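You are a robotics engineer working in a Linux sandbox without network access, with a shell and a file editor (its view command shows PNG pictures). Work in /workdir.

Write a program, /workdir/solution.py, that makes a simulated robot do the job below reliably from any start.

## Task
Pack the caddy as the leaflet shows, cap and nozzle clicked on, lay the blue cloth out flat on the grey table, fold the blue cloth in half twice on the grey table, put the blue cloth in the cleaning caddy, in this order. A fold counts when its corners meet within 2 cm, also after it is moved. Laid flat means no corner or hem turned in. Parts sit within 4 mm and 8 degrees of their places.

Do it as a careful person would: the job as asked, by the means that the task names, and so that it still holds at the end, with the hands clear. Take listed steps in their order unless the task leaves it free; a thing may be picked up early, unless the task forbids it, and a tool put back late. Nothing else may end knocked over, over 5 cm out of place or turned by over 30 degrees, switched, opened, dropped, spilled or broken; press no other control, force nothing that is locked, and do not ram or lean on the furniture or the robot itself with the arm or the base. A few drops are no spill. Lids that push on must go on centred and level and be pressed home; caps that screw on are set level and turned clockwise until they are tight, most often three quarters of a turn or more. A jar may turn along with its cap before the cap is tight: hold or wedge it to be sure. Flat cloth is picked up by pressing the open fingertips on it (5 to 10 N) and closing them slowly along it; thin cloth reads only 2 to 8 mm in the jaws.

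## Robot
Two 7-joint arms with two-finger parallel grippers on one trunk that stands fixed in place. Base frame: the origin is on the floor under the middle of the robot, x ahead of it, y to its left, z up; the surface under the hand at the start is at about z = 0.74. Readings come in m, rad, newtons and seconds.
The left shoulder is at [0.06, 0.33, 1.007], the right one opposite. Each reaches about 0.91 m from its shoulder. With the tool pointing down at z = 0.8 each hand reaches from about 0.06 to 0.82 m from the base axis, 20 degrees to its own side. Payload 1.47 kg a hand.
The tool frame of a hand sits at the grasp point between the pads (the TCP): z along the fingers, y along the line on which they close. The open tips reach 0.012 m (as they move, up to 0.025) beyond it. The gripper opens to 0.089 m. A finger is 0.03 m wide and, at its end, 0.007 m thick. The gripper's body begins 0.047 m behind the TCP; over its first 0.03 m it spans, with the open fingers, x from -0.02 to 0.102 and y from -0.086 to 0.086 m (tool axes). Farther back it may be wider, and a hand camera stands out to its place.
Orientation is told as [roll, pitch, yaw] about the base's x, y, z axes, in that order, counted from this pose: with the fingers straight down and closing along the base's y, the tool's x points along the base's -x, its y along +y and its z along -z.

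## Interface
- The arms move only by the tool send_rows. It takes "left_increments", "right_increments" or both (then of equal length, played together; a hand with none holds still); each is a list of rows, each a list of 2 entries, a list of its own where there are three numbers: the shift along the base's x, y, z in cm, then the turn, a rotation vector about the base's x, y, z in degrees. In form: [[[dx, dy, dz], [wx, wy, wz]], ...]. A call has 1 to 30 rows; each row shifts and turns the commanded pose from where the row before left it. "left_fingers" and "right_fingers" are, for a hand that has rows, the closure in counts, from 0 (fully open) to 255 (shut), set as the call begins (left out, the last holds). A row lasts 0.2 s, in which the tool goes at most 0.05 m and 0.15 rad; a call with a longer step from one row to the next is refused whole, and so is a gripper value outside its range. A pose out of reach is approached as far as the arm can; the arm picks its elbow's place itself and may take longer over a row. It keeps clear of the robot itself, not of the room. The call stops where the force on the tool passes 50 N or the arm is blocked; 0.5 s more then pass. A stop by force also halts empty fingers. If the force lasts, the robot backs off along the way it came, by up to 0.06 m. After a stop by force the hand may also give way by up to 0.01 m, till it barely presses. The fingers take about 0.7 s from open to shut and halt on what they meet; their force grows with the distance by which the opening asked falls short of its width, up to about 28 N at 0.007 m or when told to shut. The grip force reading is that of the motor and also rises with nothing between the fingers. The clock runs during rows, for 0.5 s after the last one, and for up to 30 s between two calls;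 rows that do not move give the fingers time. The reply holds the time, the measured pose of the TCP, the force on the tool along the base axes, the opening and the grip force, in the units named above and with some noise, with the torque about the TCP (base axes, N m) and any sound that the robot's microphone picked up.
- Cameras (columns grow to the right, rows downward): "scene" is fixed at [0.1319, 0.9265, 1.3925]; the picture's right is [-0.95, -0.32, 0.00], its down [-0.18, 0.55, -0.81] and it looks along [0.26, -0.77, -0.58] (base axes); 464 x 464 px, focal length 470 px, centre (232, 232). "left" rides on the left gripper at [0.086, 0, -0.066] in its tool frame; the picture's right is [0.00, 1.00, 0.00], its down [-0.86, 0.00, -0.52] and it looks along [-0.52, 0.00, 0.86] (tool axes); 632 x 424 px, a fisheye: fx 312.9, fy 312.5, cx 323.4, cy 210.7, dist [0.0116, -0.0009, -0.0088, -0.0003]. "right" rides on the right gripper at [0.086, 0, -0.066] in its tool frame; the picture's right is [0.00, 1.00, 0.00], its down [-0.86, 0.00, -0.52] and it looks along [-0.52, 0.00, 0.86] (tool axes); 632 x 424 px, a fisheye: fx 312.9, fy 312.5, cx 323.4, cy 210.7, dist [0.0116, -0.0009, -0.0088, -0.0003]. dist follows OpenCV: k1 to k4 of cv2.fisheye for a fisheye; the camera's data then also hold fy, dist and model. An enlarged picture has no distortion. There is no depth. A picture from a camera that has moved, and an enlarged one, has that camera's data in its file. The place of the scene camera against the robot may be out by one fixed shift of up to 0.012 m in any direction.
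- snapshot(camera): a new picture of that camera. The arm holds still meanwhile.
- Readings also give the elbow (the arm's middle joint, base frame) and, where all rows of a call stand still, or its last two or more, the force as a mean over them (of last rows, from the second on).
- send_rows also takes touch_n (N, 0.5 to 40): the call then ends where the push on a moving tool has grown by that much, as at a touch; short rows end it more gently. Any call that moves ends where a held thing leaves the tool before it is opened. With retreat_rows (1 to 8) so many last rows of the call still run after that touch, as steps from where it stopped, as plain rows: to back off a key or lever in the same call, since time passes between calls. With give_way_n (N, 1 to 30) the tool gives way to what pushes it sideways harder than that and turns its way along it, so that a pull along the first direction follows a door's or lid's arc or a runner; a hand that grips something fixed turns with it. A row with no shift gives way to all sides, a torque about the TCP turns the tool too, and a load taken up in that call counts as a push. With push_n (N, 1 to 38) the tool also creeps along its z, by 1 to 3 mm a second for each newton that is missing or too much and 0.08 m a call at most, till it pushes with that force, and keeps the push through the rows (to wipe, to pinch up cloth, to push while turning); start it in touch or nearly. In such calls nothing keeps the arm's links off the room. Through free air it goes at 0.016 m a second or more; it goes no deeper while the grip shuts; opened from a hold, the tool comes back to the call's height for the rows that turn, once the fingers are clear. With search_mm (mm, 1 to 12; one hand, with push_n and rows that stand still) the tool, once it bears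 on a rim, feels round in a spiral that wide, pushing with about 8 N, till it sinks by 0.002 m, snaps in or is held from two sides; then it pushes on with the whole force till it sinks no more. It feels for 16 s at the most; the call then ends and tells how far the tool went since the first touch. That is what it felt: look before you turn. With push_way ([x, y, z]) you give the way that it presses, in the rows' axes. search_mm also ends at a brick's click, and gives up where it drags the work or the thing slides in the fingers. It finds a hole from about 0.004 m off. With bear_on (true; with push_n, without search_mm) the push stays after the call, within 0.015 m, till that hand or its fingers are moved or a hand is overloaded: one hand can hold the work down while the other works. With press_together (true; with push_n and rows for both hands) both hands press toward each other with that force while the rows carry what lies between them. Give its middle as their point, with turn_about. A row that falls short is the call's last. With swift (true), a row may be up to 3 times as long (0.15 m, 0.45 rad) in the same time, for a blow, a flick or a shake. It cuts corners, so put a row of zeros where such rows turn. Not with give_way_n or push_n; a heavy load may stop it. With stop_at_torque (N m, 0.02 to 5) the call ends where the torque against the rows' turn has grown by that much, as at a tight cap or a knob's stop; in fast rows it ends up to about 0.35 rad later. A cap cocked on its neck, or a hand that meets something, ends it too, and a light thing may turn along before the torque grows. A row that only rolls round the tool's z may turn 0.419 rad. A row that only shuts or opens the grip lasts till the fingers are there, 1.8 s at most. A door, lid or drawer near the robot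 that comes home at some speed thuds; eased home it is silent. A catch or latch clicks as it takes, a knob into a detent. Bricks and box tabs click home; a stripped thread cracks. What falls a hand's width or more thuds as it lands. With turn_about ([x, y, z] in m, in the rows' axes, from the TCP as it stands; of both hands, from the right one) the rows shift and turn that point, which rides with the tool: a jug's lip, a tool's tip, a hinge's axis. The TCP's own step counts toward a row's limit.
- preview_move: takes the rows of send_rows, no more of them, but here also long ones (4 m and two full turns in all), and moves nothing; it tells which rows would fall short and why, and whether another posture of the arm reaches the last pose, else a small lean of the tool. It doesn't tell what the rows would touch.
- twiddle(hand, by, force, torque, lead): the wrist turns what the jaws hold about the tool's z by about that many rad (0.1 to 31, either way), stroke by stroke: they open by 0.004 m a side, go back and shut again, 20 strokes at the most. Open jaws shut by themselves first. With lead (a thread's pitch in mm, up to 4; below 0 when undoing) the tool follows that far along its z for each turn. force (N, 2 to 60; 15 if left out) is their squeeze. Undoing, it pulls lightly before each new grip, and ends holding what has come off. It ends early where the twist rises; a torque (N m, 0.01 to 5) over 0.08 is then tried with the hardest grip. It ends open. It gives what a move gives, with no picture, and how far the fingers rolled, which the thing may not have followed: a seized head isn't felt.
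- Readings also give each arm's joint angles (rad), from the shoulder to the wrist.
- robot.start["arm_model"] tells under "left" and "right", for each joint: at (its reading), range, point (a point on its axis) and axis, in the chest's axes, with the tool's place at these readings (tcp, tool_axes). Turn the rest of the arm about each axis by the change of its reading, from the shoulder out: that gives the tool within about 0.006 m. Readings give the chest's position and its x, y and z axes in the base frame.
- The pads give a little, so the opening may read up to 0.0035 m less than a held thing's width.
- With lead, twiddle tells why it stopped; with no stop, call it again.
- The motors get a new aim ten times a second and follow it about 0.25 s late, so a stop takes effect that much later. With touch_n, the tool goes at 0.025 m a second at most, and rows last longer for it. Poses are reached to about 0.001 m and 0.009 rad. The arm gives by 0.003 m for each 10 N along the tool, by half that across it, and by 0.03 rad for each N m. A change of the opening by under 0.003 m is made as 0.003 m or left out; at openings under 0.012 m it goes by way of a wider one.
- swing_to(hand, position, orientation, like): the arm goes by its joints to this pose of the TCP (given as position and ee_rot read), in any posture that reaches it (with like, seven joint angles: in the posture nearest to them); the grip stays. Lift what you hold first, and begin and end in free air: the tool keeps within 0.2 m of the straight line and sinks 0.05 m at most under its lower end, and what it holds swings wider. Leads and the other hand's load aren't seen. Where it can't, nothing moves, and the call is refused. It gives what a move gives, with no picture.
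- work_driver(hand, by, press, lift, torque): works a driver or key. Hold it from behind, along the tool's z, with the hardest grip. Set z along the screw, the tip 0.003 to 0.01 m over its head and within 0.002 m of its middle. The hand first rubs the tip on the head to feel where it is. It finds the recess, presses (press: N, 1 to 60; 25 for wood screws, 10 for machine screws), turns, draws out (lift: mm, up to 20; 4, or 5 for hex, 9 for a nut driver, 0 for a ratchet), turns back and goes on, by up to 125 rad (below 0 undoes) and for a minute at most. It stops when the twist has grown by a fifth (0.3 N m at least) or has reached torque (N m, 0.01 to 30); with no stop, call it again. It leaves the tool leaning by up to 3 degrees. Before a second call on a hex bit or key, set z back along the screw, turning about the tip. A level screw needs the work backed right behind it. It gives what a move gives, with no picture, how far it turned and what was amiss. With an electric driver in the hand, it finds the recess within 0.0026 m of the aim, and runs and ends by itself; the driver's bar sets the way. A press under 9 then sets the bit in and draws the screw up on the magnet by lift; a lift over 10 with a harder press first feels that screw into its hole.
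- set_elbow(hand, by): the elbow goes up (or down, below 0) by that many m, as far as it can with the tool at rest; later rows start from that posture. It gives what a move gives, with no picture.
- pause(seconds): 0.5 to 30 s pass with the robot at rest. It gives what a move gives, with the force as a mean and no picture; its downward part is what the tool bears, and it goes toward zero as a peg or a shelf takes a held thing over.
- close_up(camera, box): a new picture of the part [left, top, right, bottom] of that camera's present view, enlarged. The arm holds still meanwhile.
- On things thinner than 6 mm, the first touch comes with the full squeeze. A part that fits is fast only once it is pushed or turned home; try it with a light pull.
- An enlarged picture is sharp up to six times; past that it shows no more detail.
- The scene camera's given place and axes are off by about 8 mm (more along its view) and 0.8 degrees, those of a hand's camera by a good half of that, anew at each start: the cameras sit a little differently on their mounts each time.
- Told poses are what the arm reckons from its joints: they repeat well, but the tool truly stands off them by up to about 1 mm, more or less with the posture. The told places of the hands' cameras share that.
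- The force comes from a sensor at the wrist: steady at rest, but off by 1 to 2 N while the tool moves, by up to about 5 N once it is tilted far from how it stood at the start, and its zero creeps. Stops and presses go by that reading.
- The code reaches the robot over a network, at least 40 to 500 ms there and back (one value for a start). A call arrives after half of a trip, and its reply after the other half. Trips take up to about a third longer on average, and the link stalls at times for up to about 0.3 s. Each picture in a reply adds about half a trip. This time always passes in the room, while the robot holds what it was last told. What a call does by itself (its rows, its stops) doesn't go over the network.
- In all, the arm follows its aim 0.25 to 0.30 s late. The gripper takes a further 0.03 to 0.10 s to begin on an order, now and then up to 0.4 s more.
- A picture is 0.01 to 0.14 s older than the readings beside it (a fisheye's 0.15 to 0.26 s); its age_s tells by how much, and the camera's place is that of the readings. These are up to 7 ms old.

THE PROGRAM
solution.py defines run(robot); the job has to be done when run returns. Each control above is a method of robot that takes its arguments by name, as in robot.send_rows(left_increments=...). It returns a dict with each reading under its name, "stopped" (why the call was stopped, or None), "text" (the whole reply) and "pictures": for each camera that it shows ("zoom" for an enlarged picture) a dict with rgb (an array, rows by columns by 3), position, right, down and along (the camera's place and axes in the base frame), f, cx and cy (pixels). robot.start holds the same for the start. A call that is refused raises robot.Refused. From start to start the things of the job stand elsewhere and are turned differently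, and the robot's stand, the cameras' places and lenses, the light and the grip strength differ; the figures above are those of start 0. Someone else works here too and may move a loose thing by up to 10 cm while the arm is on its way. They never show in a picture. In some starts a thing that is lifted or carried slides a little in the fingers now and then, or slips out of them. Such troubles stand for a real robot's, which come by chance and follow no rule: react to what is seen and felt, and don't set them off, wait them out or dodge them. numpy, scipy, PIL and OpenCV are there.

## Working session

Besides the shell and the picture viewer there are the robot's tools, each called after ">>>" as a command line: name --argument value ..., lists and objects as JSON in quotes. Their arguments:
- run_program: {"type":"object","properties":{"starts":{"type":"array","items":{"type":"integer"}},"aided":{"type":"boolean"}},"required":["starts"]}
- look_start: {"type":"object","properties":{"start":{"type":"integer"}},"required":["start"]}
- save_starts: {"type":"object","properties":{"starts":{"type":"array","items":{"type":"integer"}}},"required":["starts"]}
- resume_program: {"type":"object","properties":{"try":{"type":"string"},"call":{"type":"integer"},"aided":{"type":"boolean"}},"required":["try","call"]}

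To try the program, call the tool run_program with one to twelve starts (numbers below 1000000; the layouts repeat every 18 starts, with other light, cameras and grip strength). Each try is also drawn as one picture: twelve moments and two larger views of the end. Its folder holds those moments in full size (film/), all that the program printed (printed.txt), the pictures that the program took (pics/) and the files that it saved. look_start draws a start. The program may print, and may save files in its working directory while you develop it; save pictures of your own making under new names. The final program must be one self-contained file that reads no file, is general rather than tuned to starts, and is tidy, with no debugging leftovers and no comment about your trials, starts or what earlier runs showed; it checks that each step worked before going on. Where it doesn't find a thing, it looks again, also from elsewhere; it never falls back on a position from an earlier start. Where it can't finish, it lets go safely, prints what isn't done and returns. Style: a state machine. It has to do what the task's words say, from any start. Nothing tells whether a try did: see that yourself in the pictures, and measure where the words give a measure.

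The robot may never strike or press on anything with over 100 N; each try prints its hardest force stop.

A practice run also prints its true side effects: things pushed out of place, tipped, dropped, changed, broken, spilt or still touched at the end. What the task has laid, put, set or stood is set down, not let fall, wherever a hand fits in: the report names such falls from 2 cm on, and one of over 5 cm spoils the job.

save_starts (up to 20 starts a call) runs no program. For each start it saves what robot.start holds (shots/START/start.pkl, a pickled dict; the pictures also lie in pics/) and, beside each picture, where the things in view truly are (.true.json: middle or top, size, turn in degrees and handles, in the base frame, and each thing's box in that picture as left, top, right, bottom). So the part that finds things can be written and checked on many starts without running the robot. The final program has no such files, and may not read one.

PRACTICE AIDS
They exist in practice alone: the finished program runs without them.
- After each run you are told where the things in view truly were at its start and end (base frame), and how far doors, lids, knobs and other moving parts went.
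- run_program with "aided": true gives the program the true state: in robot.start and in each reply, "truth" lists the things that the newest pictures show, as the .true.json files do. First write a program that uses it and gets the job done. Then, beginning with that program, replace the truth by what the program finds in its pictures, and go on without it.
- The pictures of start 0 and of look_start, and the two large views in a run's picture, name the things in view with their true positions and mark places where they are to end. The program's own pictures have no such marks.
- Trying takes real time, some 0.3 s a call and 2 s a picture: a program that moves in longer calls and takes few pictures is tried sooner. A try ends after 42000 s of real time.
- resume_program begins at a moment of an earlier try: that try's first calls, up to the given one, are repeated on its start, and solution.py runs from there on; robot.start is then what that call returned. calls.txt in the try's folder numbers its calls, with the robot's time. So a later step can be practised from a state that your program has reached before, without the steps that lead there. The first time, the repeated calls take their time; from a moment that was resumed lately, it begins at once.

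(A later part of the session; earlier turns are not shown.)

```bash
cd /workdir && cat src/a_base.py && cat exp/c1.py exp/full.py exp/cl.py src/dev.py src/dev2.py src/i_run.py; cat t/ed.py
```

```text
from collections import Counter
from dataclasses import dataclass, replace
from functools import cached_property
from itertools import product

import cv2
import numpy as np
from scipy.ndimage import gaussian_filter1d, maximum_filter1d
from scipy.spatial.transform import Rotation

HANDS = ("left", "right")
SIDE = {"left": 1, "right": -1}
UP = np.array([0.0, 0.0, 1.0])
TOOL_DOWN = np.diag([-1.0, 1.0, -1.0])
FULL_GAP = 0.0887
TABLE, BOARD_TOP, CADDY_TOP, HOLE_FLOOR = 0.74, 0.758, 0.769, 0.745
NEAR_EDGE, FAR_EDGE = 0.2, 0.78


# ---------------------------------------------------------------- geometry

def unit(v):
    v = np.asarray(v, float)
    return v / np.maximum(np.linalg.norm(v, axis=-1, keepdims=True), 1e-12)


def turn(rotvec):
    return cv2.Rodrigues(np.asarray(rotvec, float))[0]


def rotvec(matrix):
    return Rotation.from_matrix(matrix).as_rotvec()


def angle(a, b):
    return float(np.arccos(np.clip(unit(a) @ unit(b), -1.0, 1.0)))


def heading(azimuth):
    return np.array([np.cos(azimuth), np.sin(azimuth), 0.0])


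def azimuth_of(v):
    return float(np.arctan2(v[1], v[0]))


def at_height(point, z):
    return np.array([point[0], point[1], z])


def tool_axes(camera_side, lean=0.0):
    """Fingers down with the camera towards that azimuth; a positive lean lifts the camera."""
    x = heading(camera_side)
    return np.column_stack([x, np.cross(-UP, x), -UP]) @ turn([0.0, lean, 0.0])


def tip_length(gap):
    """How far the fingertips reach beyond the TCP at that opening."""
    return float(np.sqrt(0.055 ** 2 - (gap / 2 - 0.008) ** 2) - 0.0289)


def other(hand):
    return "left" if hand == "right" else "right"


# ---------------------------------------------------------------- the arms

class Arm:
    """Kinematics of one arm, from the model that the robot hands out; it works on many poses at once."""

    def __init__(self, start, hand):
        model = start["arm_model"][hand]
        chest, axes = np.array(start["chest position"]), np.array(start["chest axes"])
        self.zero = np.array(model["at"])
        self.points = np.array(model["point"]) @ axes + chest
        self.axes = unit(np.array(model["axis"]) @ axes)
        self.skews = np.cross(np.eye(3), self.axes[:, None])
        self.tcp = np.array(model["tcp"]) @ axes + chest
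        self.tool = Rotation.from_matrix((np.array(model["tool_axes"]) @ axes).T).as_matrix()
        self.shoulder = self.points[0]
        self.low, self.high = np.array(model["range"]).T
        self.low[[3, 5]], self.high[5] = (0.7, -1.2), 2.7

    def forward(self, q):
        R, t = np.tile(np.eye(3), (len(q), 1, 1)), np.zeros((len(q), 3))
        points, axes = np.empty((2, len(q), 7, 3))
        for i, skew in enumerate(self.skews):
            points[:, i], axes[:, i] = R @ self.points[i] + t, R @ self.axes[i]
            by = (q[:, i] - self.zero[i])[:, None, None]
            R = R @ (np.eye(3) + np.sin(by) * skew + (1 - np.cos(by)) * skew @ skew)
            t = points[:, i] - R @ self.points[i]
        return R @ self.tcp + t, R @ self.tool, points, axes

    def postures(self, p, R):
        """Joint angles for poses, with the elbow up and the wrist bent down; not a number where out of reach."""
        away = p - 0.25 * R[..., 2] - self.shoulder
        q = np.tile([0.0, 0.0, 0.0, 1.9, 0.0, 1.24, 0.0], (len(p), 1))
        q[:, 0] = np.arctan2(away[:, 1], away[:, 0])
        _, tool, _, axes = self.forward(q)
        across = unit(R[..., 1] - R[:, 2:, 1] * (R[..., 2] - UP) / np.minimum(R[:, 2:, 2] - 1, -0.1))
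        q[:, 6] = np.arctan2((np.cross(tool[..., 1], across) * axes[:, 6]).sum(1), (tool[..., 1] * across).sum(1))
        todo = np.flatnonzero(np.linalg.norm(away, axis=1) < 0.73)
        solved = np.zeros(len(p), bool)
        for _ in range(20):
            if not len(todo):
                break
            tcp, tool, points, axes = self.forward(q[todo])
            error = np.c_[p[todo] - tcp, 0.25 * rotvec(R[todo] @ tool.transpose(0, 2, 1)), -0.05 * q[todo, 2]]
            J = np.dstack([np.cross(axes, tcp[:, None] - points), 0.25 * axes, 0 * axes[..., :1]])
            J[:, 2, 6] = 0.05
            step = np.linalg.solve(J @ J.transpose(0, 2, 1) + 2e-4 * np.eye(7), J @ error[..., None])[..., 0]
            q[todo] += step * np.minimum(1.0, 0.6 / (np.abs(step).max(1, keepdims=True) + 1e-9))
            q[:, :6] = np.clip(q[:, :6], self.low[:6], self.high[:6])
            solved[todo] = np.abs(error[:, :6]).max(1) < 5e-4
            todo = todo[~solved[todo]]
        q[:, 6] = (q[:, 6] + np.pi) % (2 * np.pi) - np.pi
        return np.where(solved[:, None], q, np.nan)

    def posture(self, p, R):
        return self.postures(np.array([p], float), np.array([R]))[0]

    def track(self, q, path):
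        """The postures that the arm passes through on rows, where it always moves its joints as little as it can."""
        postures = [q]
        for (p, R), share in product(path, (0.5, 1.0)):
            tcp, tool, points, axes = (a[0] for a in self.forward(postures[-1][None]))
            J = np.c_[np.cross(axes, tcp - points), axes]
            error = share * np.r_[p - tcp, rotvec(R @ tool.T)]
            postures.append(postures[-1] + J @ np.linalg.solve(J.T @ J + 1e-4 * np.eye(6), error))
        return np.array(postures)

    def elbow(self, q):
        return self.forward(q[None])[2][0, 3]

    def spine(self, q):
        """Points along the arm from the shoulder to the hand."""
        joints = self.forward(np.nan_to_num(q))[2]
        return np.concatenate([np.linspace(joints[:, a], joints[:, b], 6, axis=1) for a, b in ((0, 3), (3, 5), (5, 6))], 1)

    def slack(self, q):
        """Room left in the tightest joint, in rad; below zero where the pose can't be held."""
        return np.nan_to_num(np.minimum(q - self.low, self.high - q).min(-1), nan=-1.0)


class Body:
    """Moves the two arms and keeps the newest readings."""

    STEP, TURN = 0.048, 0.145

    def __init__(self, robot):
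        self.robot = robot
        self.reading = robot.start
        self.arms = {hand: Arm(robot.start, hand) for hand in HANDS}

    def call(self, name, **arguments):
        reply = getattr(self.robot, name)(**arguments)
        if "left_position" in reply:
            self.reading = reply
        return reply

    def pose(self, hand):
        R = Rotation.from_euler("xyz", self.reading[hand + "_ee_rot"]).as_matrix() @ TOOL_DOWN
        return np.array(self.reading[hand + "_position"]), R

    def at(self, hand):
        return np.array(self.reading[hand + "_position"])

    def joints(self, hand):
        return np.array(self.reading[hand + "_joint angles"])

    def gap(self, hand):
        return self.reading[hand + "_finger_gap"]

    def grips(self, hand):
        return self.reading[hand + "_grip_force"] > 12

    def force(self, hand):
        return np.array(self.reading[hand + "_force"])

    def follow(self, paths, gaps=None, **options):
        """Plays lists of poses, a row each; gaps sets the jaws' openings as it begins."""
        count = max(len(path) for path in paths.values())
        rows = {}
        for hand, path in paths.items():
            poses = [self.pose(hand)] + list(path) + [path[-1]] * (count - len(path))
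            rows[hand] = [[(100 * (b[0] - a[0])).tolist(), np.degrees(rotvec(b[1] @ a[1].T)).tolist()]
                          for a, b in zip(poses, poses[1:])]
        for first in range(0, count, 30):
            arguments = {hand + "_increments": rows[hand][first:first + 30] for hand in rows}
            for hand, gap in (gaps or {}).items():
                arguments[hand + "_fingers"] = int(np.clip(round(255 * (1 - gap / FULL_GAP)), 0, 255))
            reply = self.call("send_rows", **arguments, **options)
            if reply["stopped"]:
                break
        return reply

    def line(self, start, end, count):
        swing = rotvec(end[1] @ start[1].T)
        return [(start[0] + s * (end[0] - start[0]), turn(s * swing) @ start[1])
                for s in np.arange(1, count + 1) / count]

    def rows_needed(self, start, end, step):
        return max(1, int(np.ceil(max(np.linalg.norm(end[0] - start[0]) / step,
                                      np.linalg.norm(rotvec(end[1] @ start[1].T)) / self.TURN))))

    def through(self, routes, step=STEP):
        """Rows along straight legs through the given poses, the hands keeping pace leg by leg."""
        paths = {hand: [] for hand in routes}
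        last = {hand: self.pose(hand) for hand in routes}
        for leg in range(max(len(route) for route in routes.values())):
            ends = {hand: route[min(leg, len(route) - 1)] for hand, route in routes.items()}
            ends = {hand: (np.asarray(p, float), last[hand][1] if R is None else R) for hand, (p, R) in ends.items()}
            count = max(self.rows_needed(last[hand], ends[hand], step) for hand in routes)
            for hand in routes:
                paths[hand] += self.line(last[hand], ends[hand], count)
            last = ends
        return paths

    def rows_along(self, hand, poses, step=STEP):
        """Rows at an even pace along a chain of poses, keeping its sharp corners."""
        poses = [self.pose(hand)] + poses
        path, kept = [], poses[0]
        for pose, after in zip(poses[1:], poses[2:] + [None]):
            straight = after is not None and angle(pose[0] - kept[0], after[0] - pose[0]) < 0.5
            if not (straight and self.rows_needed(kept, after, step) == 1) and not np.allclose(pose[0], kept[0], atol=1e-6):
                path, kept = path + self.line(kept, pose, self.rows_needed(kept, pose, step)), pose
        return path

    def move(self, hand, p, R=None, gap=None, step=STEP, **options):
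        return self.follow(self.through({hand: [(p, R)]}, step), None if gap is None else {hand: gap}, **options)

    def still(self, hands, rows, gaps=None, **options):
        return self.follow({hand: [self.pose(hand)] * rows for hand in hands}, gaps, **options)

    def way_round(self, hand, p, R, pieces=10):
        """Poses on the way to a pose that keep the joints off their stops."""
        arm, now = self.arms[hand], self.joints(hand)
        goal = arm.posture(p, R)
        if np.isnan(goal[0]):
            return self.line(self.pose(hand), (p, R), pieces)
        shares = np.arange(pieces + 1)[:, None] / pieces
        places, turns, _, _ = arm.forward(now + shares * (goal - now))
        places[:, 2] = self.at(hand)[2] + shares[:, 0] * (p[2] - self.at(hand)[2])
        return list(zip(places[1:-1], turns[1:-1])) + [(p, R)]

    def keeps_posture(self, hand, path):
        """Whether those rows leave the elbow up and the joints off their stops."""
        arm = self.arms[hand]
        passed, usual = arm.track(self.joints(hand), path), arm.posture(*path[-1])
        return np.isnan(usual[0]) or (np.abs(passed[4:, [0, 6]]).max(initial=0) < arm.high[0] - 0.02
                                      and arm.slack(passed[-1]) > min(0.15, arm.slack(usual) - 0.08)
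                                      and arm.elbow(passed[-1])[2] > arm.elbow(usual)[2] - 0.1)

    def swing(self, hand, p, R):
        """Goes by the joints into the usual posture for a pose, and tells whether the robot would."""
        like, orientation = self.arms[hand].posture(p, R), Rotation.from_matrix(R @ TOOL_DOWN).as_euler("xyz")
        try:
            return not np.isnan(like[0]) and not self.call("swing_to", hand=hand, position=np.asarray(p).tolist(),
                                                           orientation=orientation.tolist(), like=like.tolist())["stopped"]
        except self.robot.Refused:
            return False

    def is_at(self, hand, p, R, within=0.003):
        now, turned = self.pose(hand)
        return np.linalg.norm(now - p) < within and np.linalg.norm(rotvec(R @ turned.T)) < 12 * within
def ti(v): return np.round(1000*np.asarray(v)).astype(int)
def CT():
    t=truth('blue cloth'); return (np.array(t['own_corners']),t) if t else (None,None)
def cloth_line():
    C,t=CT()
    if C is None: return ''
    d=lambda i,j:np.linalg.norm(C[i]-C[j]); sp=max(d(i,j) for i in range(4) for j in range(4))
    s='open %.2f top %d '%(t['lies_open'],1000*(t['top_z']-.74))
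    if sp<.1: m=at_height(C.mean(0),C[:,2].min()); return s+'SPREAD xy %d 3d %d %s at %s'%(1000*max(np.linalg.norm((p-q)[:2]) for p in C for q in C),1000*sp,ti(C-m).tolist(),ti(m))
    for a,b,c,e in((0,3,1,2),(0,1,3,2)):
        if d(a,b)+d(c,e)<.15: return s+'MISS %d %d %s %s'%(1000*d(a,b),1000*d(c,e),ti(C[b]-C[a]),ti(C[e]-C[c]))
    return s+'C %s'%ti(C-[0,0,.74]).tolist()
def cerr(c):
    C,t=CT()
    if c is None: return 'None'
    if C is None: return '?'
    e=np.linalg.norm((C-c.point)[:,:2],axis=1); return ('C%d%s'%(e.argmin(),ti(c.point-C[e.argmin()])[:2]) if e.min()<.025 else '--')+' s%.2f'%c.score
def _quad(s,q,*a): say('      quad',None if q is None else 'len %s dents %s tips %s %s'%(ti(q.lengths),ti(q.dents),ti(np.linalg.norm(q.tips-q.points,axis=1)),[cerr(Corner(p,0,0))[:-6] for p in q.points]),'#%d'%_N[0])
wrap(Folder,'look_at_folded',_quad)
wrap(Folder,'holds_cloth',lambda s,r,hs:say('      holds',[(h[0],round(1000*s.body.gap(h),1),round(float(s.body.at(h)[2]),4)) for h in hs]))
wrap(ClothPlanner,'strip_place',lambda s,r,*a:say('      strip',r.middle-.087*r.out,'turn %d'%np.degrees(azimuth_of(-r.out))))
wrap(ClothPlanner,'stowing',lambda s,r,*a:say('      stow way %d own %s cam %d ease %.2f'%(np.degrees(azimuth_of(r[1])),np.sign(s.room.slabs[CADDY].own(s.room.slabs[CADDY].centre+r[1]))[:2],np.degrees(azimuth_of(r[0][0][1][:,0])),s.ease([{'right':r[0]}],.04)[0])))
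CLOTHLIM=[4,260]
def drive2(job,state,stop=None):
    try:
        while state and state.__name__!=stop:
            b=job.body; n=state.__name__
            if n=='after_packing': job.t0=b.reading['time_s']
            if hasattr(job,'t0'):
                say('#%d t=%.0f real=%.0f %s'%(_N[0],b.reading['time_s'],time.time()-_T0,n.upper()),'gaps %.1f %.1f apart %d'%(1000*b.gap('left'),1000*b.gap('right'),1000*np.linalg.norm(b.at('left')-b.at('right'))),cloth_line())
                if b.reading['time_s']-job.t0>CLOTHLIM[1] or job.attempts['find two corners of the cloth']>CLOTHLIM[0]: raise GiveUp('dev limit')
            else:
                h=job.trip.hand if job.trip else 'left'
                say('#%d t=%.1f real=%.0f %s %s | %s %s gap %.1f'%(_N[0],b.reading['time_s'],time.time()-_T0,n.upper(),getattr(job.part,'name',''),h[0],b.at(h),1000*b.gap(h)))
                if b.reading['time_s']>LIMIT[0] or sum(job.attempts.values())>LIMIT[1] or any(v>LIMIT[2] for k,v in job.attempts.items() if k.startswith('find')):
                    say('GIVEUP dev limit',dict(job.attempts)); print('RIGID LIMIT',job.part.name)
                    if job.held is not None: raise GiveUp('holding')
                    state=job.after_packing; continue
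            try: state=state()
            except GiveUp as e:
                if hasattr(job,'t0'): raise
                say('GIVEUP',e); print('GIVEUP',e); state=job.after_packing
    except GiveUp as e: say('GIVEUP',e); print('GIVEUP',e)
    finally: pickle.dump(_VIEWS,open('views.pkl','wb'))
    print(len(job.room.packed),'packed',job.steps_done,'done t=%.0f'%job.body.reading['time_s'],cloth_line()[:60])
class ClothOnly(Folder):
    def next_part(self): return self.after_packing
wrap(Outline,'square_corner',lambda s,r,*a:say('      square',cerr(r),'#%d'%_N[0]))
def rep(j,tag): say('      REP',tag,'gap %.1f z %.3f'%(1000*j.body.gap('right'),j.body.at('right')[2]),cloth_line())
wrap(Folder,'see_pinch',lambda s,r,h,*a:say('      pinch',h,cerr(r),'#%d'%_N[0]))
def _ch(s,r,pl,o):
    al=sorted([*s.whole_hems(o),*s.part_hems(o)],key=lambda h:-h[0])
    say('      choose',r.__name__,[(h[0],cerr(p),'' if p.at_corner else 'P') for h,p in s.pinches.items()],*(['out %d'%np.degrees(azimuth_of(s.hem.out)),ti(s.hem.middle)[:2]] if s.hem else []),'#%d'%_N[0],'top',*['%.2f/%d %s %s;'%(m,w,cerr(p['left'])[:2],cerr(p['right'])[:2]) for m,w,p,_ in al[:3]])
wrap(Folder,'choose_hem',_ch)
wrap(Folder,'see_overhang',lambda s,r,e:say('      overhang',None if r is None else ti(r)[:2],'expected',ti(e)[:2],'tip',ti(s.body.at('right')-under_edge(.197,0,.72)[0]),'C',ti(CT()[0]).tolist() if CT()[0] is not None else '','#%d'%_N[0]))
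class Patter(Folder):
    def push_to_edge(self):
        if START%2==0 and not self.attempts['pat']:
            self.attempts['pat']+=1; c=self.open_corner(); f=np.cross(self.open_side,UP); R=tool_axes(azimuth_of(self.open_side))
            p=at_height(c.point-.009*f-.017*self.open_side,TABLE+tip_length(0)+.007); self.travel({'left':overhead(.42,.3)})
            self.hover({'right':(p,R)},0); self.go({'right':[(p+.03*UP,R),(p,R),(p,R),(p,R)]},.015); rep(self,'patting'); self.shift(['right'],[.03*UP,.1*UP],.02); rep(self,'patted'); return self.check_second_fold
        return Folder.push_to_edge(self)
CLOTHLIM[:]=[4,300]
def experiment(robot):
    j=Patter(robot); drive2(j,j.look_round)
def experiment(robot):
    j=ClothOnly(robot); drive2(j,j.look_round)

# ---- dev helpers
import time, pickle, traceback
np.set_printoptions(precision=4,suppress=True,linewidth=220)
_LOG=open('log.txt','w'); _T0=time.time(); _N=[0]; _CALLS=[]; _LAST=[None]
def say(*a):
    print(*a,file=_LOG); _LOG.flush()
_call=Body.call
def _logged(self,name,**k):
    r=_call(self,name,**k); _N[0]+=1; _LAST[0]=r
    _CALLS.append((_N[0],name,k,{a:b for a,b in r.items() if a not in('pictures',)},None))
    if r.get('stopped'): say('   #%d %s STOP %s'%(_N[0],name,r['stopped'][:110]))
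    extra=[l for l in r['text'].split('\n') if not l.startswith(('left_','right_','chest','time_s','left joints','right joints','taken')) and 'of its own' not in l and 'stops so far' not in l and l[:40]!=(r.get('stopped') or '')[:40] and l.strip()]
    if extra: say('   #%d %s TEXT %s'%(_N[0],name,' | '.join(extra)[:300]))
    return r
Body.call=_logged
def show(b,tag,hands=HANDS):
    r=b.reading
    say('#%d t=%.1f real=%.0f %s'%(_N[0],r['time_s'],time.time()-_T0,tag),*['| %s %s F%s gap %.4f gf %.0f'%(h[0],r[h+'_position'],r[h+'_force'],r[h+'_finger_gap'],r[h+'_grip_force']) for h in hands])
def truth(name,r=None):
    for t in (r or _LAST[0]).get('truth',[]):
        if t['name']==name and 'centre' in t: return t
def zoom(b,cam,point,half):
    v=View(b.robot.start['pictures'][cam]); u=v.pixels(point)
    if cam!='scene':
        p0,R0=np.array(b.robot.start[cam+'_position']),Rotation.from_euler('xyz',b.robot.start[cam+'_ee_rot']).as_matrix()@TOOL_DOWN
        p,R=b.pose(cam); u=v.pixels(p0+R0@R.T@(np.asarray(point)-p))
    H,W=v.rgb.shape[:2]; u=np.clip(u,half,[W-half,H-half])
    return b.call('close_up',camera=cam,box=[int(u[0]-half),int(u[1]-half),int(u[0]+half),int(u[1]+half)])
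def dump(): pickle.dump(_CALLS,open('calls.pkl','wb'))
import os
START=int(os.getcwd().split('start')[-1].split('_')[0])
def layout(robot):
    c=truth('blue cloth',robot.start)['centre']
    C=[[0.446,-0.007],[0.441,0.025],[0.444,-0.023],[0.359,-0.024],[0.41,0.029],[0.45,0.09],[0.413,-0.066],[0.484,-0.026],[0.444,-0.012],[0.418,0.067],[0.441,0.042],[0.369,-0.01],[0.493,-0.031],[0.392,-0.056],[0.391,0.142],[0.462,0.008],[0.454,-0.088],[0.444,-0.077]]
    return int(np.argmin(np.linalg.norm(np.array(C)-c[:2],axis=1)))
def run(robot):
    try: experiment(robot)
    except Exception: say(traceback.format_exc()); print(traceback.format_exc()[-300:])
    dump()

# ---- dev wrappers
TN={SPRAY:'screen spray',BLOWER:'air blower',CAP:'spray cap',NOZZLE:'blower nozzle',BRUSH:'keyboard brush'}
def mm(v): return np.round(1000*np.asarray(v),1)
def err(p):
    t=truth(TN[p.part]) if p is not None else None
    if p is None: return 'None'
    return '%s s%.2f %s t%.1f'%(p.part.name,p.score,p.centre,np.degrees(p.tilt))+(' ERR%s T%d'%(mm(p.centre-t['centre']),t['tilt']) if t else '')
_VIEWS=[]
def wrap(cls,name,after):
    f=getattr(cls,name)
    def g(self,*a,**k):
        r=f(self,*a,**k); after(self,r,*a,**k); return r
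    g.__name__=name; setattr(cls,name,g)
def hold(h): return 'az%d ln%d c%.2f o%d'%(np.degrees(azimuth_of(np.cross(UP,h.R[:,1])))%360,np.degrees(np.arctan2(h.R[2,0],-h.R[2,2])),h.cost,1000*h.opening)
def trip(t): return 'NO PLAN' if t is None else '%s g%d/%d %.2f: %s > %s'%(t.hand,np.degrees(t.grip.slant),1000*t.grip.height,t.cost,hold(t.pick),hold(t.place))+(' FINAL' if t.final else ' @%.2f,%.2f'%tuple(t.target.centre[:2]))
wrap(Packer,'plan',lambda s,r:say('      plan',trip(r)))
wrap(Packer,'see_part',lambda s,r,*a:say('      see',err(r)))
_sh=Packer.see_held
def _see_held(s,v):
    n=s.in_hand(); r=_sh(s,v); say('      held nominal',err(n),'| fit',err(r),'d_tool',mm((r.centre-n.centre)@v.tool[1]),'dang %.1f'%np.degrees(angle(r.axis,n.axis))); return r
Packer.see_held=_see_held
wrap(Packer,'press',lambda s,r,h,f,*a,**k:say('      press',f,k,'z %.4f'%s.body.at(h)[2],'F',s.body.force(h),'gap %.1f'%(1000*s.body.gap(h)),s.clicked,(truth(TN[s.part]) or {}).get('centre')))
wrap(Worker,'change_posture',lambda s,r,h,*a:say('      change_posture',h,s.body.at(h),s.body.joints(h)))
def _seat(s,r,v):
    t=truth('cleaning caddy'); l=s.room.slabs[CADDY]; line='      seat %s caddy s%.2f'%(r,l.score)
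    if t and s.part in HOLES: line+=' hole ERR%s'%mm(l.place([*HOLES[s.part][:2],0])-Laid(CADDY,at_height(t['centre'],.769),np.radians(t['yaw'])).place([*HOLES[s.part][:2],0]))
    if s.part in BASES: line+=' base '+err(s.room.parts[BASES[s.part][0]])
    say(line)
wrap(Packer,'see_seat',_seat)
wrap(Packer,'feel_down',lambda s,r,h,*a:say('      down %.1f'%(1000*r),'F',s.body.force(h)))
wrap(Packer,'is_seated',lambda s,r,p:say('      seated',r,err(p),'off',mm(p.centre-seat_of(p.part,s.room).centre)) if np.linalg.norm(p.centre-seat_of(p.part,s.room).centre)<.05 else None)
wrap(Worker,'see_slab',lambda s,r,slab,v:say('      slab',slab.colour,r,*([s.room.slabs[slab].centre,round(np.degrees(s.room.slabs[slab].yaw)),'%.2f'%s.room.slabs[slab].score] if r else [])))
wrap(Worker,'see_parts',lambda s,r,v:say('      parts',' | '.join(err(p) for k,p in s.room.parts.items() if k not in s.room.packed)))
wrap(Cameras,'calibrate',lambda s,r,h:say('      calib',h,mm(s.mounts[h][:3]),np.degrees(s.mounts[h][3:]).round(2),'met %.2f'%r[1],s.greys[h]))
def _travel(s,r,goals,*a,**k):
    for h,(p,R) in goals.items():
        if not r: say('      NOT ARRIVED',h,mm(s.body.at(h)-p),'q',s.body.joints(h),'want',s.body.arms[h].posture(p,R))
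wrap(Worker,'travel',_travel)
def _look(s,v,h,*a,**k): _VIEWS.append((_N[0],h,v.tool,v.gap,s.mounts[h],s.greys[h],_LAST[0].get('truth')))
wrap(Cameras,'look',_look)
LIMIT=[480,70,4]
def drive(job,state):
    try:
        while state:
            h=job.trip.hand if getattr(job,'trip',None) else 'left'; b=job.body
            say('#%d t=%.1f real=%.0f %s %s | %s %s gap %.1f'%(_N[0],b.reading['time_s'],time.time()-_T0,state.__name__.upper(),getattr(job.part,'name',''),h[0],b.at(h),1000*b.gap(h)))
            if b.reading['time_s']>LIMIT[0] or sum(job.attempts.values())>LIMIT[1] or any(v>LIMIT[2] for k,v in job.attempts.items() if k.startswith('find')): raise GiveUp('dev limit %s'%dict(job.attempts))
            state=state()
    except GiveUp as e: say('GIVEUP',e); print('GIVEUP',e)
    finally: pickle.dump(_VIEWS,open('views.pkl','wb'))


def run(robot):
    job = Folder(robot)
    state = job.look_round
    try:
        while state is not None:
            state = state()
    except (GiveUp, robot.Refused) as reason:
        job.let_everything_go()
        print(f"Stopped: {reason}. Not done: {'; '.join(STEPS[job.steps_done:])}.")
def sub(f,a,b,n=1):
    s=open(f).read(); assert s.count(a)>=1,(f,a); open(f,'w').write(s.replace(a,b) if n==0 else s.replace(a,b,n))
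def func(f,name,new):
    """replace a def (method or function) by new text"""
    import re
    s=open(f).read(); m=re.search(r'^( *)def %s\('%name,s,re.M); assert m,(f,name); ind=len(m.group(1)); lines=s[m.start():].split('\n'); k=1
    while k<len(lines) and (not lines[k].strip() or len(lines[k])-len(lines[k].lstrip())>ind): k+=1
    while not lines[k-1].strip(): k-=1
    open(f,'w').write(s[:m.start()]+new.strip('\n')+'\n'+'\n'.join(lines[k:]))
A,B,C,D,E,F,G,H=['/workdir/src/'+n+'.py' for n in('a_base','b_sight','c_parts','d_room','e_plan','f_cloth','g_pack','h_fold')]
```

```bash
cd /workdir; ls shots | head -30; cat shots/7/pics/*scene*.true.json 2>/dev/null | head -c 2500; ls shots/7 shots/7/pics
```

```text
0
1
10
11
12
13
14
15
16
17
18
19
2
20
3
36
37
38
4
5
6
7
8
9
{"time_s": 0.0, "things": [{"name": "cleaning caddy", "centre": [0.426, -0.499, 0.755], "size": [0.246, 0.31, 0.03], "yaw": 35.0, "tilt": 0, "foot_top_z": [0.74, 0.77], "box": [240, 108, 330, 178]}, {"name": "screen spray", "centre": [0.435, 0.359, 0.811], "size": [0.037, 0.037, 0.107], "yaw": 170.0, "tilt": 0, "foot_top_z": [0.758, 0.865], "box": [152, 298, 168, 330]}, {"name": "keyboard brush", "centre": [0.53, 0.314, 0.802], "size": [0.024, 0.024, 0.114], "yaw": -101.0, "tilt": 0, "foot_top_z": [0.745, 0.859], "box": [130, 275, 142, 304]}, {"name": "air blower", "centre": [0.678, 0.253, 0.805], "size": [0.051, 0.051, 0.095], "yaw": 65.0, "tilt": 0, "foot_top_z": [0.758, 0.853], "box": [92, 245, 112, 274]}, {"name": "spray cap", "centre": [0.376, 0.33, 0.773], "size": [0.028, 0.028, 0.03], "yaw": -13.0, "tilt": 0, "foot_top_z": [0.758, 0.788], "box": [180, 314, 191, 328]}, {"name": "blower nozzle", "centre": [0.601, 0.265, 0.764], "size": [0.015, 0.015, 0.046], "yaw": 72.0, "tilt": 100, "foot_top_z":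 [0.751, 0.777], "box": [118, 276, 131, 282]}, {"name": "blue cloth", "centre": [0.484, -0.026, 0.759], "corners": [[0.409, -0.156, 0.741], [0.543, -0.146, 0.76], [0.592, 0.017, 0.744], [0.431, 0.073, 0.741]], "top_z": 0.809, "own_corners": [[0.514, 0.082, 0.741], [0.456, -0.024, 0.741], [0.409, -0.156, 0.741], [0.592, 0.017, 0.744]], "lies_open": 0.27, "box": [171, 194, 243, 256]}, {"name": "grey table", "top": [0.595, -0.085, 0.74], "size": [1.19, 0.79], "yaw": 90.0}, {"name": "cleaning caddy", "top": [0.447, -0.529, 0.745], "size": [0.236, 0.228], "yaw": 35.0}, {"name": "parts board", "centre": [0.53, 0.314, 0.753], "size": [0.08, 0.32, 0.027], "yaw": -101.0, "tilt": 0, "foot_top_z": [0.74, 0.767], "box": [86, 270, 194, 343]}, {"name": "teal t-shirt", "centre": [0.813, -0.485, 0.776], "corners": [[0.712, -0.435, 0.748], [0.861, -0.603, 0.752], [0.913, -0.52, 0.746], [0.742, -0.386, 0.747]], "top_z": 0.855, "own_corners": [[0.734, -0.49, 0.745], [0.806, -0.482, 0.745], [0.863, -0.584, 0.745], [0.758, -0.409, 0.745]], "lies_open": 0.2, "neck": [0.897, -0.508, 0.749], "box": [164, 93, 199, 105]}, {"name": "returns basket", "centre": [0.81, -0.495, 0.76], "size": [0.3, 0.23, 0.04], "yaw": -90.0, "tilt": 0, "foot_top_z": [0.74, 0.78], "box": [148, 83, 229, 130]}]}shots/7:
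pics
start.pkl

shots/7/pics:
000_left.json
000_left.png
000_left.true.json
000_right.json
000_right.png
000_right.true.json
000_scene.json
000_scene.png
000_scene.true.json
```

```bash
cd /workdir && cat src/d_room.py src/b_sight.py
```

```text
# ---------------------------------------------------------------- what stands in the way

CELL = 0.0025
GRID = np.dstack([*np.meshgrid(np.arange(440) * CELL - 0.1, np.arange(760) * CELL - 1.0), np.full((760, 440), TABLE)])


def to_cells(points):
    return (np.asarray(points)[..., :2] - GRID[0, 0, :2]) / CELL


def look_up(image, points):
    cells = np.clip(np.rint(to_cells(points)), 0, np.array(image.shape[::-1]) - 1).astype(int)
    return image[cells[..., 1], cells[..., 0]]


def paint(image, points, value):
    cv2.fillConvexPoly(image, cv2.convexHull(np.int32(16 * to_cells(points).reshape(-1, 2))), float(value), shift=4)
    return image


def widened(image, margin):
    width = 2 * round(margin / CELL) + 1
    shape = cv2.MORPH_ELLIPSE if width < 20 else cv2.MORPH_RECT
    return cv2.dilate(image, cv2.getStructuringElement(shape, (width, width)) if width > 3 else np.ones((3, 3)))


class Room:
    """What stands on the table, as far as it has been seen, and how high it reaches."""

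    def __init__(self, shoulders):
        self.slabs, self.parts, self.packed = {}, {}, set()
        self.cloth, self.cloth_top = np.zeros(GRID.shape[:2], bool), TABLE + 0.075
        x, y = GRID[..., 0], GRID[..., 1]
        basket, desk = 0.1 * ((x > 0.69) & (y < -0.2)), 0.2 * ((x > 0.6) & (y < -0.7))
        robot = 0.33 * ((x < 0.03) & (np.abs(y) < 0.4))
        self.fixed = np.float32(TABLE + np.max([basket, desk, robot], axis=0))
        for shoulder in shoulders:
            paint(self.fixed, shoulder + 0.07 * SPOKES, 0.92)

    def lay(self, laid):
        """Notes a slab's new place; the packed parts go along with the caddy."""
        old = self.slabs.get(laid.slab)
        for part in self.packed if laid.slab is CADDY else ():
            placed = self.parts[part]
            shift = laid.place(old.own(placed.centre)) - placed.centre
            self.parts[part] = placed.moved(shift * [1, 1, 0], turn((laid.yaw - old.yaw) * UP))
        self.slabs[laid.slab] = laid

    def doubt(self, placed):
        """How much it counts against a sighting that it is far from where the part was last seen, or from the board."""
        known = self.parts.get(placed.part, self.slabs.get(BOARD))
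        return 0.0 if known is None else 0.6 * min(np.linalg.norm((placed.centre - known.centre)[:2]), 0.4) ** 1.5

    def floors(self):
        """The height of the table and of the wooden things on it."""
        image = np.full(GRID.shape[:2], TABLE, np.float32)
        for slab, laid in self.slabs.items():
            paint(image, laid.place(slab.outline), slab.top)
            for hollow in slab.pockets + [[x, y, 0] + radius * SPOKES for x, y, radius in slab.holes]:
                paint(image, laid.place(hollow), HOLE_FLOOR)
        return image

    def supports(self, point, radius):
        """The heights that a part near that point may rest at."""
        around = point + radius * np.linspace(0, 1, 7)[:, None, None] * SPOKES
        heights = {round(float(height), 3) for height in np.unique(look_up(self.floors(), around))}
        return sorted(heights | (set(np.arange(TABLE + 0.01, self.cloth_top, 0.02)) if self.on_cloth(point) else set()))

    def on_cloth(self, point):
        return look_up(self.cloth, point + 0.03 * SPOKES).mean() > 0.45

    def bears(self, placed, within):
        """Whether there is something at the right height under the part's weight."""
        foot = placed.centre[2] - placed.part.rise(placed.axis)
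        weight = placed.at(placed.part.length * (0.35 if placed.part is NOZZLE else 0.5))
        if placed.part is BRUSH and placed.axis[2] > 0.9 and abs(foot - HOLE_FLOOR) > 0.003:
            return False
        return self.on_cloth(weight) or bool((np.abs(np.array(self.supports(weight, within)) - foot) < 0.003).any())

    def heights(self, but=(), leaflet_from=0.74, with_cloth=True):
        leaflet = TABLE + np.clip(1.4 * (GRID[..., 0] - leaflet_from), 0, 0.3) * (GRID[..., 1] < 0.27)
        inward = CELL * cv2.distanceTransform(np.uint8(self.cloth), cv2.DIST_L2, 5)
        cloth = np.minimum(TABLE + 0.004 * self.cloth + 1.5 * inward, self.cloth_top if with_cloth else TABLE)
        image = np.float32(np.max([self.floors(), self.fixed, leaflet, cloth], axis=0))
        for slab, laid in self.slabs.items():
            if slab.pegs:
                paint(image, min(laid.place(slab.pegs), key=lambda peg: peg[0]) + 0.004 * SPOKES, slab.top + 0.009)
        for rings in (placed.rings() for part, placed in self.parts.items() if part not in but):
            for pair in zip(rings, rings[1:]):
                image = np.maximum(image, paint(np.zeros_like(image), np.array(pair), np.max(pair, axis=(0, 1))[2]))
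        return image

    def hides(self, view, but=None):
        """Where the packed parts stand in a picture."""
        covers = [self.parts[part].cover(view) for part in self.packed if part is not but]
        width = 2 * round(0.002 / view.grain(view.on_level(view.size / 2, TABLE))) + 1
        return cv2.dilate(np.uint8(np.any(covers + [0 * view.fingers], axis=0)), np.ones((width, width))) > 0

    def see_cloth(self, view):
        level = GRID + 0.015 * UP
        shown = view.sample(view.fingers, level) < 0.5
        blue = np.uint8(view.sample(view.coloured("blue") & view.on_table, level) > 0.5)
        self.cloth[shown] = cv2.morphologyEx(blue, cv2.MORPH_OPEN, np.ones((3, 3)))[shown] > 0


def box_points(xs, ys, zs, spacing):
    return np.array(list(product(*(np.linspace(a, b, int(abs(b - a) / spacing) + 2) for a, b in (xs, ys, zs)))))


def hand_shape(narrow, wide):
    """Points on the fingers and on the rest of the hand, in the tool frame, over a range of openings."""
    tip, inner, outer = tip_length(narrow), narrow / 2, wide / 2
    fingers = box_points((-0.015, 0.015), (inner, outer + 0.0075), (tip - 0.04, tip), 0.009)
    rest = np.r_[box_points((-0.02, 0.02), (outer, outer + 0.042), (-0.075, tip - 0.046), 0.02),
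                 box_points((-0.02, 0.102), (0.0, 0.025), (-0.09, -0.047), 0.024),
                 box_points((-0.038, 0.038), (0.0, 0.05), (-0.15, -0.08), 0.026),
                 box_points((-0.042, 0.042), (0.0, 0.04), (-0.29, -0.17), 0.03)]
    return tuple(np.r_[points, points * [1, -1, 1]] for points in (fingers, rest))


class Obstacles:
    """Heights round the table, widened by several margins, and how far a hand keeps above them."""

    def __init__(self, heights):
        self.maps = {margin: widened(heights, margin) for margin in (0.0025, 0.008, 0.02, 0.045)}

    def above(self, points, margin):
        return (points[..., 2] - look_up(self.maps[margin], points)).min(-1)

    def clearance(self, p, R, points, margin):
        """For each pose, the least height over the obstacles of points that ride with the tool."""
        return self.above(p[:, None] + points @ R.transpose(0, 2, 1), margin)

    def arm_clearance(self, arm, q):
        """The least height over the obstacles of the forearm and of the wrist with its motors."""
        _, _, joints, axes = arm.forward(np.nan_to_num(q))
        wrist, across = joints[:, 5], 0.08 * axes[:, 5]
        ends = (joints[:, 3], wrist), (joints[:, 6] - 0.06 * axes[:, 6], wrist), (wrist - across, wrist + across)
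        return self.above(np.concatenate([np.linspace(*pair, 4, axis=1) for pair in ends], axis=1), 0.045) - 0.055


# ---------------------------------------------------------------- the cameras

class View:
    """A picture with the geometry of the camera that took it; the grey table reads 1 in each colour."""

    def __init__(self, picture, tool=None, mount=np.zeros(6), grey=np.ones(3), gap=FULL_GAP):
        self.rgb = cv2.GaussianBlur(np.float32(picture["rgb"]), (0, 0), 0.7) / np.float32(grey)
        self.origin = np.array(picture["position"], float)
        self.axes = np.array([picture["right"], picture["down"], picture["along"]], float)
        self.centre = np.array([picture["cx"], picture["cy"]], float)
        self.focal = np.array([picture["f"], picture.get("fy", picture["f"])], float)
        self.fisheye = np.array(picture["dist"], float) if picture.get("model") == "fisheye" else None
        self.size = np.array(self.rgb.shape[1::-1])
        self.tool, self.gap = tool, gap
        if tool is not None:
            self.origin = self.origin + tool[1] @ mount[:3]
            self.axes = self.axes @ turn(tool[1] @ mount[3:]).T

    def bend(self, theta):
        return theta * np.polyval(np.r_[self.fisheye[::-1], 1.0], theta ** 2)

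    def pixels(self, points):
        q = (np.asarray(points, float) - self.origin) @ self.axes.T
        if self.fisheye is None:
            flat = q[..., :2] / np.maximum(q[..., 2:], 1e-3)
        else:
            radius = np.maximum(np.linalg.norm(q[..., :2], axis=-1, keepdims=True), 1e-9)
            flat = q[..., :2] / radius * self.bend(np.minimum(np.arctan2(radius, q[..., 2:]), 1.45))
        return self.centre + self.focal * flat

    def rays(self, pixels):
        flat = (np.asarray(pixels, float) - self.centre) / self.focal
        if self.fisheye is not None:
            radius = np.maximum(np.linalg.norm(flat, axis=-1, keepdims=True), 1e-9)
            theta = radius.copy()
            for _ in range(4):
                theta += radius - self.bend(theta)
            flat = flat / radius * np.tan(np.minimum(theta, 1.5))
        return unit(np.concatenate([flat, np.ones_like(flat[..., :1])], axis=-1) @ self.axes)

    def on_level(self, pixels, z):
        rays = self.rays(pixels)
        return self.origin + rays * ((z - self.origin[2]) / np.minimum(rays[..., 2:], -1e-3))

    def sample(self, image, points):
        """The image's values where the points appear; not a number outside the picture."""
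        pixels = np.float32(self.pixels(points))
        grid = pixels.reshape(-1, pixels.shape[-2], 2)
        values = cv2.remap(np.float32(image), grid[..., 0], grid[..., 1], cv2.INTER_LINEAR,
                           borderMode=cv2.BORDER_CONSTANT, borderValue=[np.nan] * 4)
        return values.reshape(pixels.shape[:-1] + image.shape[2:])

    def grain(self, point):
        """The width of a pixel at that point."""
        return float(np.linalg.norm(point - self.origin) / self.focal[0])

    @cached_property
    def hsv(self):
        return cv2.cvtColor(self.rgb, cv2.COLOR_RGB2HSV)

    def coloured(self, name):
        hue, saturation, value = cv2.split(self.hsv)
        metre = self.focal[0] / max(self.origin[2] - 0.8, 0.08)
        if name == "dark":
            around = cv2.morphologyEx(value, cv2.MORPH_CLOSE, np.ones((int(0.035 * metre),) * 2))
            limit = 0.52 * np.minimum(around, 1.15 * np.median(value[self.on_table | (value > 0.5)]))
            return (value < limit) & (saturation * value < 0.09) & self.on_table
        if name == "white":
            around = cv2.morphologyEx(value, cv2.MORPH_OPEN, np.ones((int(0.04 * metre),) * 2))
            warm = (hue > 15) & (hue < 65) & (saturation > 0.08) & (value > 0.6)
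            return (saturation < 0.24) & (warm | (value > 1.2 * np.maximum(around, 0.85)))
        (low, high), (pale, strong) = COLOURS[name]
        return ((hue - low) % 360 < high - low) & (saturation > pale) & (saturation < strong) & (value > 0.15)

    @cached_property
    def on_table(self):
        """Where the picture looks at the part of the table that the job is done on."""
        coarse = np.dstack(np.meshgrid(*(np.arange(1.5, length, 4) for length in self.size)))
        x, y, _ = cv2.split(cv2.resize(np.float32(self.on_level(coarse, TABLE)), tuple(self.size)))
        return (x > NEAR_EDGE + 0.002) & (x < FAR_EDGE) & (np.abs(y) < 0.72)

    @cached_property
    def fingers(self):
        """Where the hand's own fingers and body stand in the picture."""
        mask = np.zeros(self.rgb.shape[:2], np.uint8)
        if self.tool is None:
            return mask > 0
        tip, inner = tip_length(self.gap), self.gap / 2
        boxes = [((inner, inner + 0.009), (tip - 0.042, tip)), ((inner, inner + 0.036), (tip - 0.075, tip - 0.04))]
        for side, (ys, zs) in product((-1, 1), boxes):
            corners = np.array(list(product((-0.016, 0.016), side * np.array(ys), zs)))
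            pixels = self.pixels(self.tool[0] + corners @ self.tool[1].T)
            cv2.fillConvexPoly(mask, cv2.convexHull(np.int32(np.clip(pixels, -5000, 5000))), 1)
        return mask > 0


COLOURS = {"green": ((105, 158), (0.17, 1.1)), "red": ((-12, 14), (0.5, 1.1)), "blue": ((203, 235), (0.3, 1.1)),
           "tan": ((27, 46), (0.2, 0.44)), "wood": ((22, 64), (0.3, 0.75)), "yellow": ((37, 52), (0.72, 1.1))}


def table_grey(view):
    """The colour that the bare table has in a picture taken from above it."""
    rgb = view.rgb[40:260, 120:-120].reshape(-1, 3)
    plain = rgb[(rgb.min(1) > 0.74 * rgb.max(1)) & (rgb.max(1) > 60)]
    chroma = plain / plain.sum(1, keepdims=True)
    off = np.linalg.norm(chroma - np.median(chroma, 0), axis=1)
    return np.median(plain[off <= np.median(off)], 0)


def across_view(view, points, tangents, outward):
    """Normals of edges as the camera sees them, to the side of outward."""
    normals = unit(np.cross(tangents, points - view.origin))
    return normals * np.sign((normals * outward).sum(-1, keepdims=True))


def edge_offsets(view, image, points, normals, reach):
    """How far along each normal the image falls most steeply, and by how much over three pixels."""
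    grain = view.grain(points.mean(0))
    count = int(np.clip(2 * reach / grain, 8, 60))
    steps = np.linspace(-reach, reach, count + 1)
    probes = points[:, None] + steps[:, None] * normals[:, None]
    half = max(1.5 * grain, reach / count) * normals[:, None]
    fall = np.nan_to_num(view.sample(image, probes - half) - view.sample(image, probes + half))
    best = (fall * (1 - 0.4 * (steps / reach) ** 2)).argmax(1)
    rows, inner = np.arange(len(points)), np.clip(best, 1, count - 1)
    before, peak, after = fall[rows, inner - 1], fall[rows, inner], fall[rows, inner + 1]
    fine = np.clip((before - after) / np.minimum(2 * (before - 2 * peak + after), -1e-6), -1, 1)
    return steps[inner] + fine * (steps[1] - steps[0]), np.where(best == inner, peak, 0.0)


def edge_equations(view, image, points, normals, pivot, reach, contrast=0.06):
    """Linear equations for the shift and turn that take a model's edges onto the picture's."""
    offsets, fall = edge_offsets(view, image, points, normals, reach)
    rays = unit(points + offsets[:, None] * normals - view.origin)
    planes = unit(normals - (normals * rays).sum(1, keepdims=True) * rays)
    rows = np.c_[planes, np.cross(points - pivot, planes)]
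    return rows, ((view.origin - points) * planes).sum(1), np.clip(fall / contrast - 1, 0, 1)


def robust_solution(rows, misses, trust, scale, prior_rows, prior_misses):
    """Least squares that sets far misses aside; the priors are in units of their own spread."""
    step = np.zeros(rows.shape[1])
    for width in (4, 2, 1, 1, 1):
        weights = trust / (1 + ((misses - rows @ step) / (width * scale)) ** 2) ** 2 / (3 * scale) ** 2
        step = np.linalg.solve(rows.T @ (weights[:, None] * rows) + prior_rows.T @ prior_rows,
                               rows.T @ (weights * misses) + prior_rows.T @ prior_misses)
    return step, float((trust * (np.abs(misses - rows @ step) < 2 * scale)).mean())


def finger_edges():
    """Points on the open fingers' outline in the tool frame, with the edges' directions and outsides."""
    edges = [((15, 51.7, -3), (15, 51.7, 8), (0, 1, 0)), ((15, 52.8, -26), (15, 52.8, -8), (0, 1, 0)),
             ((15, 47, 11.1), (15, 50.2, 11.1), (0, 0, 1)), ((-11, 44.35, 11.7), (9, 44.35, 11.7), (0, 0, 1)),
             ((-15.1, 44.35, -18), (-15.1, 44.35, 7), (-1, 0, 0))]
    rows = np.concatenate([np.c_[np.linspace(a, b, 10) / 1000, [np.subtract(b, a)] * 10, [n] * 10]
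                           for a, b, n in edges])
    return np.split(np.r_[rows, rows * np.tile([1, -1, 1], 3)], 3, axis=1)


def rough_mount(view):
    """The camera's shift on its mount, from where the dark fingers stand in a whole picture."""
    p, R = view.tool
    points, tangents, outward = (a[::2] @ R.T for a in finger_edges())
    band = 0.0012 * across_view(view, p + points, tangents, outward)
    light = np.minimum(view.rgb.max(2), 0.6)
    shifts = np.array(list(product(np.arange(-0.018, 0.0181, 0.0015), repeat=3)))
    places = p + points - (shifts @ R.T)[:, None]
    contrast = np.nan_to_num(view.sample(light, places + band) - view.sample(light, places - band))
    return np.r_[shifts[np.minimum(contrast, 0.25).sum(1).argmax()], np.zeros(3)]


def fine_mount(pictures, tool, mount, grey):
    """The camera's shift and turn on its mount, from enlarged pictures of the open fingers."""
    p, R = tool
    points, tangents, outward = (a @ R.T for a in finger_edges())
    spread, blur, met = np.r_[[0.02] * 3, [0.007] * 3, 0.0001], 0.0, 0.0
    for reach in (0.003, 0.002, 0.001, 0.0006, 0.0005):
        parts = []
        for picture in pictures:
            view = View(picture, tool, mount, grey)
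            normals = across_view(view, p + points, tangents, outward)
            parts.append(edge_equations(view, -view.rgb.max(2), p + points, normals, view.origin, reach))
        rows, misses, trust = (np.concatenate(column) for column in zip(*parts))
        rows = np.c_[-rows[:, :3] @ R, -rows[:, 3:] @ R, np.ones(len(rows))]
        step, met = robust_solution(rows, misses - blur, trust, reach / 8, np.diag(1 / spread),
                                    -np.r_[mount, blur] / spread)
        mount, blur = mount + step[:6], blur + step[6]
    return mount, met * len(pictures)


class Cameras:
    """The two hand cameras, with what has been learnt about how they sit and what colour they give."""

    def __init__(self, body):
        self.body, self.mounts, self.greys, self.lenses = body, {}, {}, {}

    def calibrate(self, hand):
        """Needs open fingers over the table; gives the whole view that it began with."""
        picture, tool = self.picture(hand), self.body.pose(hand)
        grey = table_grey(View(picture))
        mount = rough_mount(View(picture, tool, grey=grey))
        self.lenses[hand] = View(picture, tool, mount, grey)
        fingers = np.split(tool[0] + finger_edges()[0] @ tool[1].T, 2)
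        mount, met = fine_mount([self.picture(hand, finger, 0.004) for finger in fingers], tool, mount, grey)
        self.mounts[hand], self.greys[hand], self.lenses[hand] = mount, grey, View(picture, tool, mount, grey)
        return self.lenses[hand], met

    def picture(self, hand, points=None, margin=0.0):
        """The whole picture, or an enlarged one of those points with a margin round them."""
        if points is not None:
            lens, (p, R) = self.lenses[hand], self.body.pose(hand)
            points = lens.tool[0] + (np.reshape(points, (-1, 3)) - p) @ R @ lens.tool[1].T
            pixels = np.clip(lens.pixels(points), 0, lens.size)
            half = max(np.ptp(pixels, axis=0).max() / 2 + margin / lens.grain(points.mean(0)), 45)
            if half < lens.size[1] / 2:
                middle = np.clip((pixels.min(0) + pixels.max(0)) / 2, half, lens.size - half)
                box = [int(edge) for edge in np.r_[middle - half, middle - half] + [0, 0, int(2 * half), int(2 * half)]]
                return self.body.call("close_up", camera=hand, box=box)["pictures"]["zoom"]
        return self.body.call("snapshot", camera=hand)["pictures"][hand]

    def look(self, hand, points=None, margin=0.02):
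        return View(self.picture(hand, points, margin), self.body.pose(hand), self.mounts[hand], self.greys[hand],
                    self.body.gap(hand))
```

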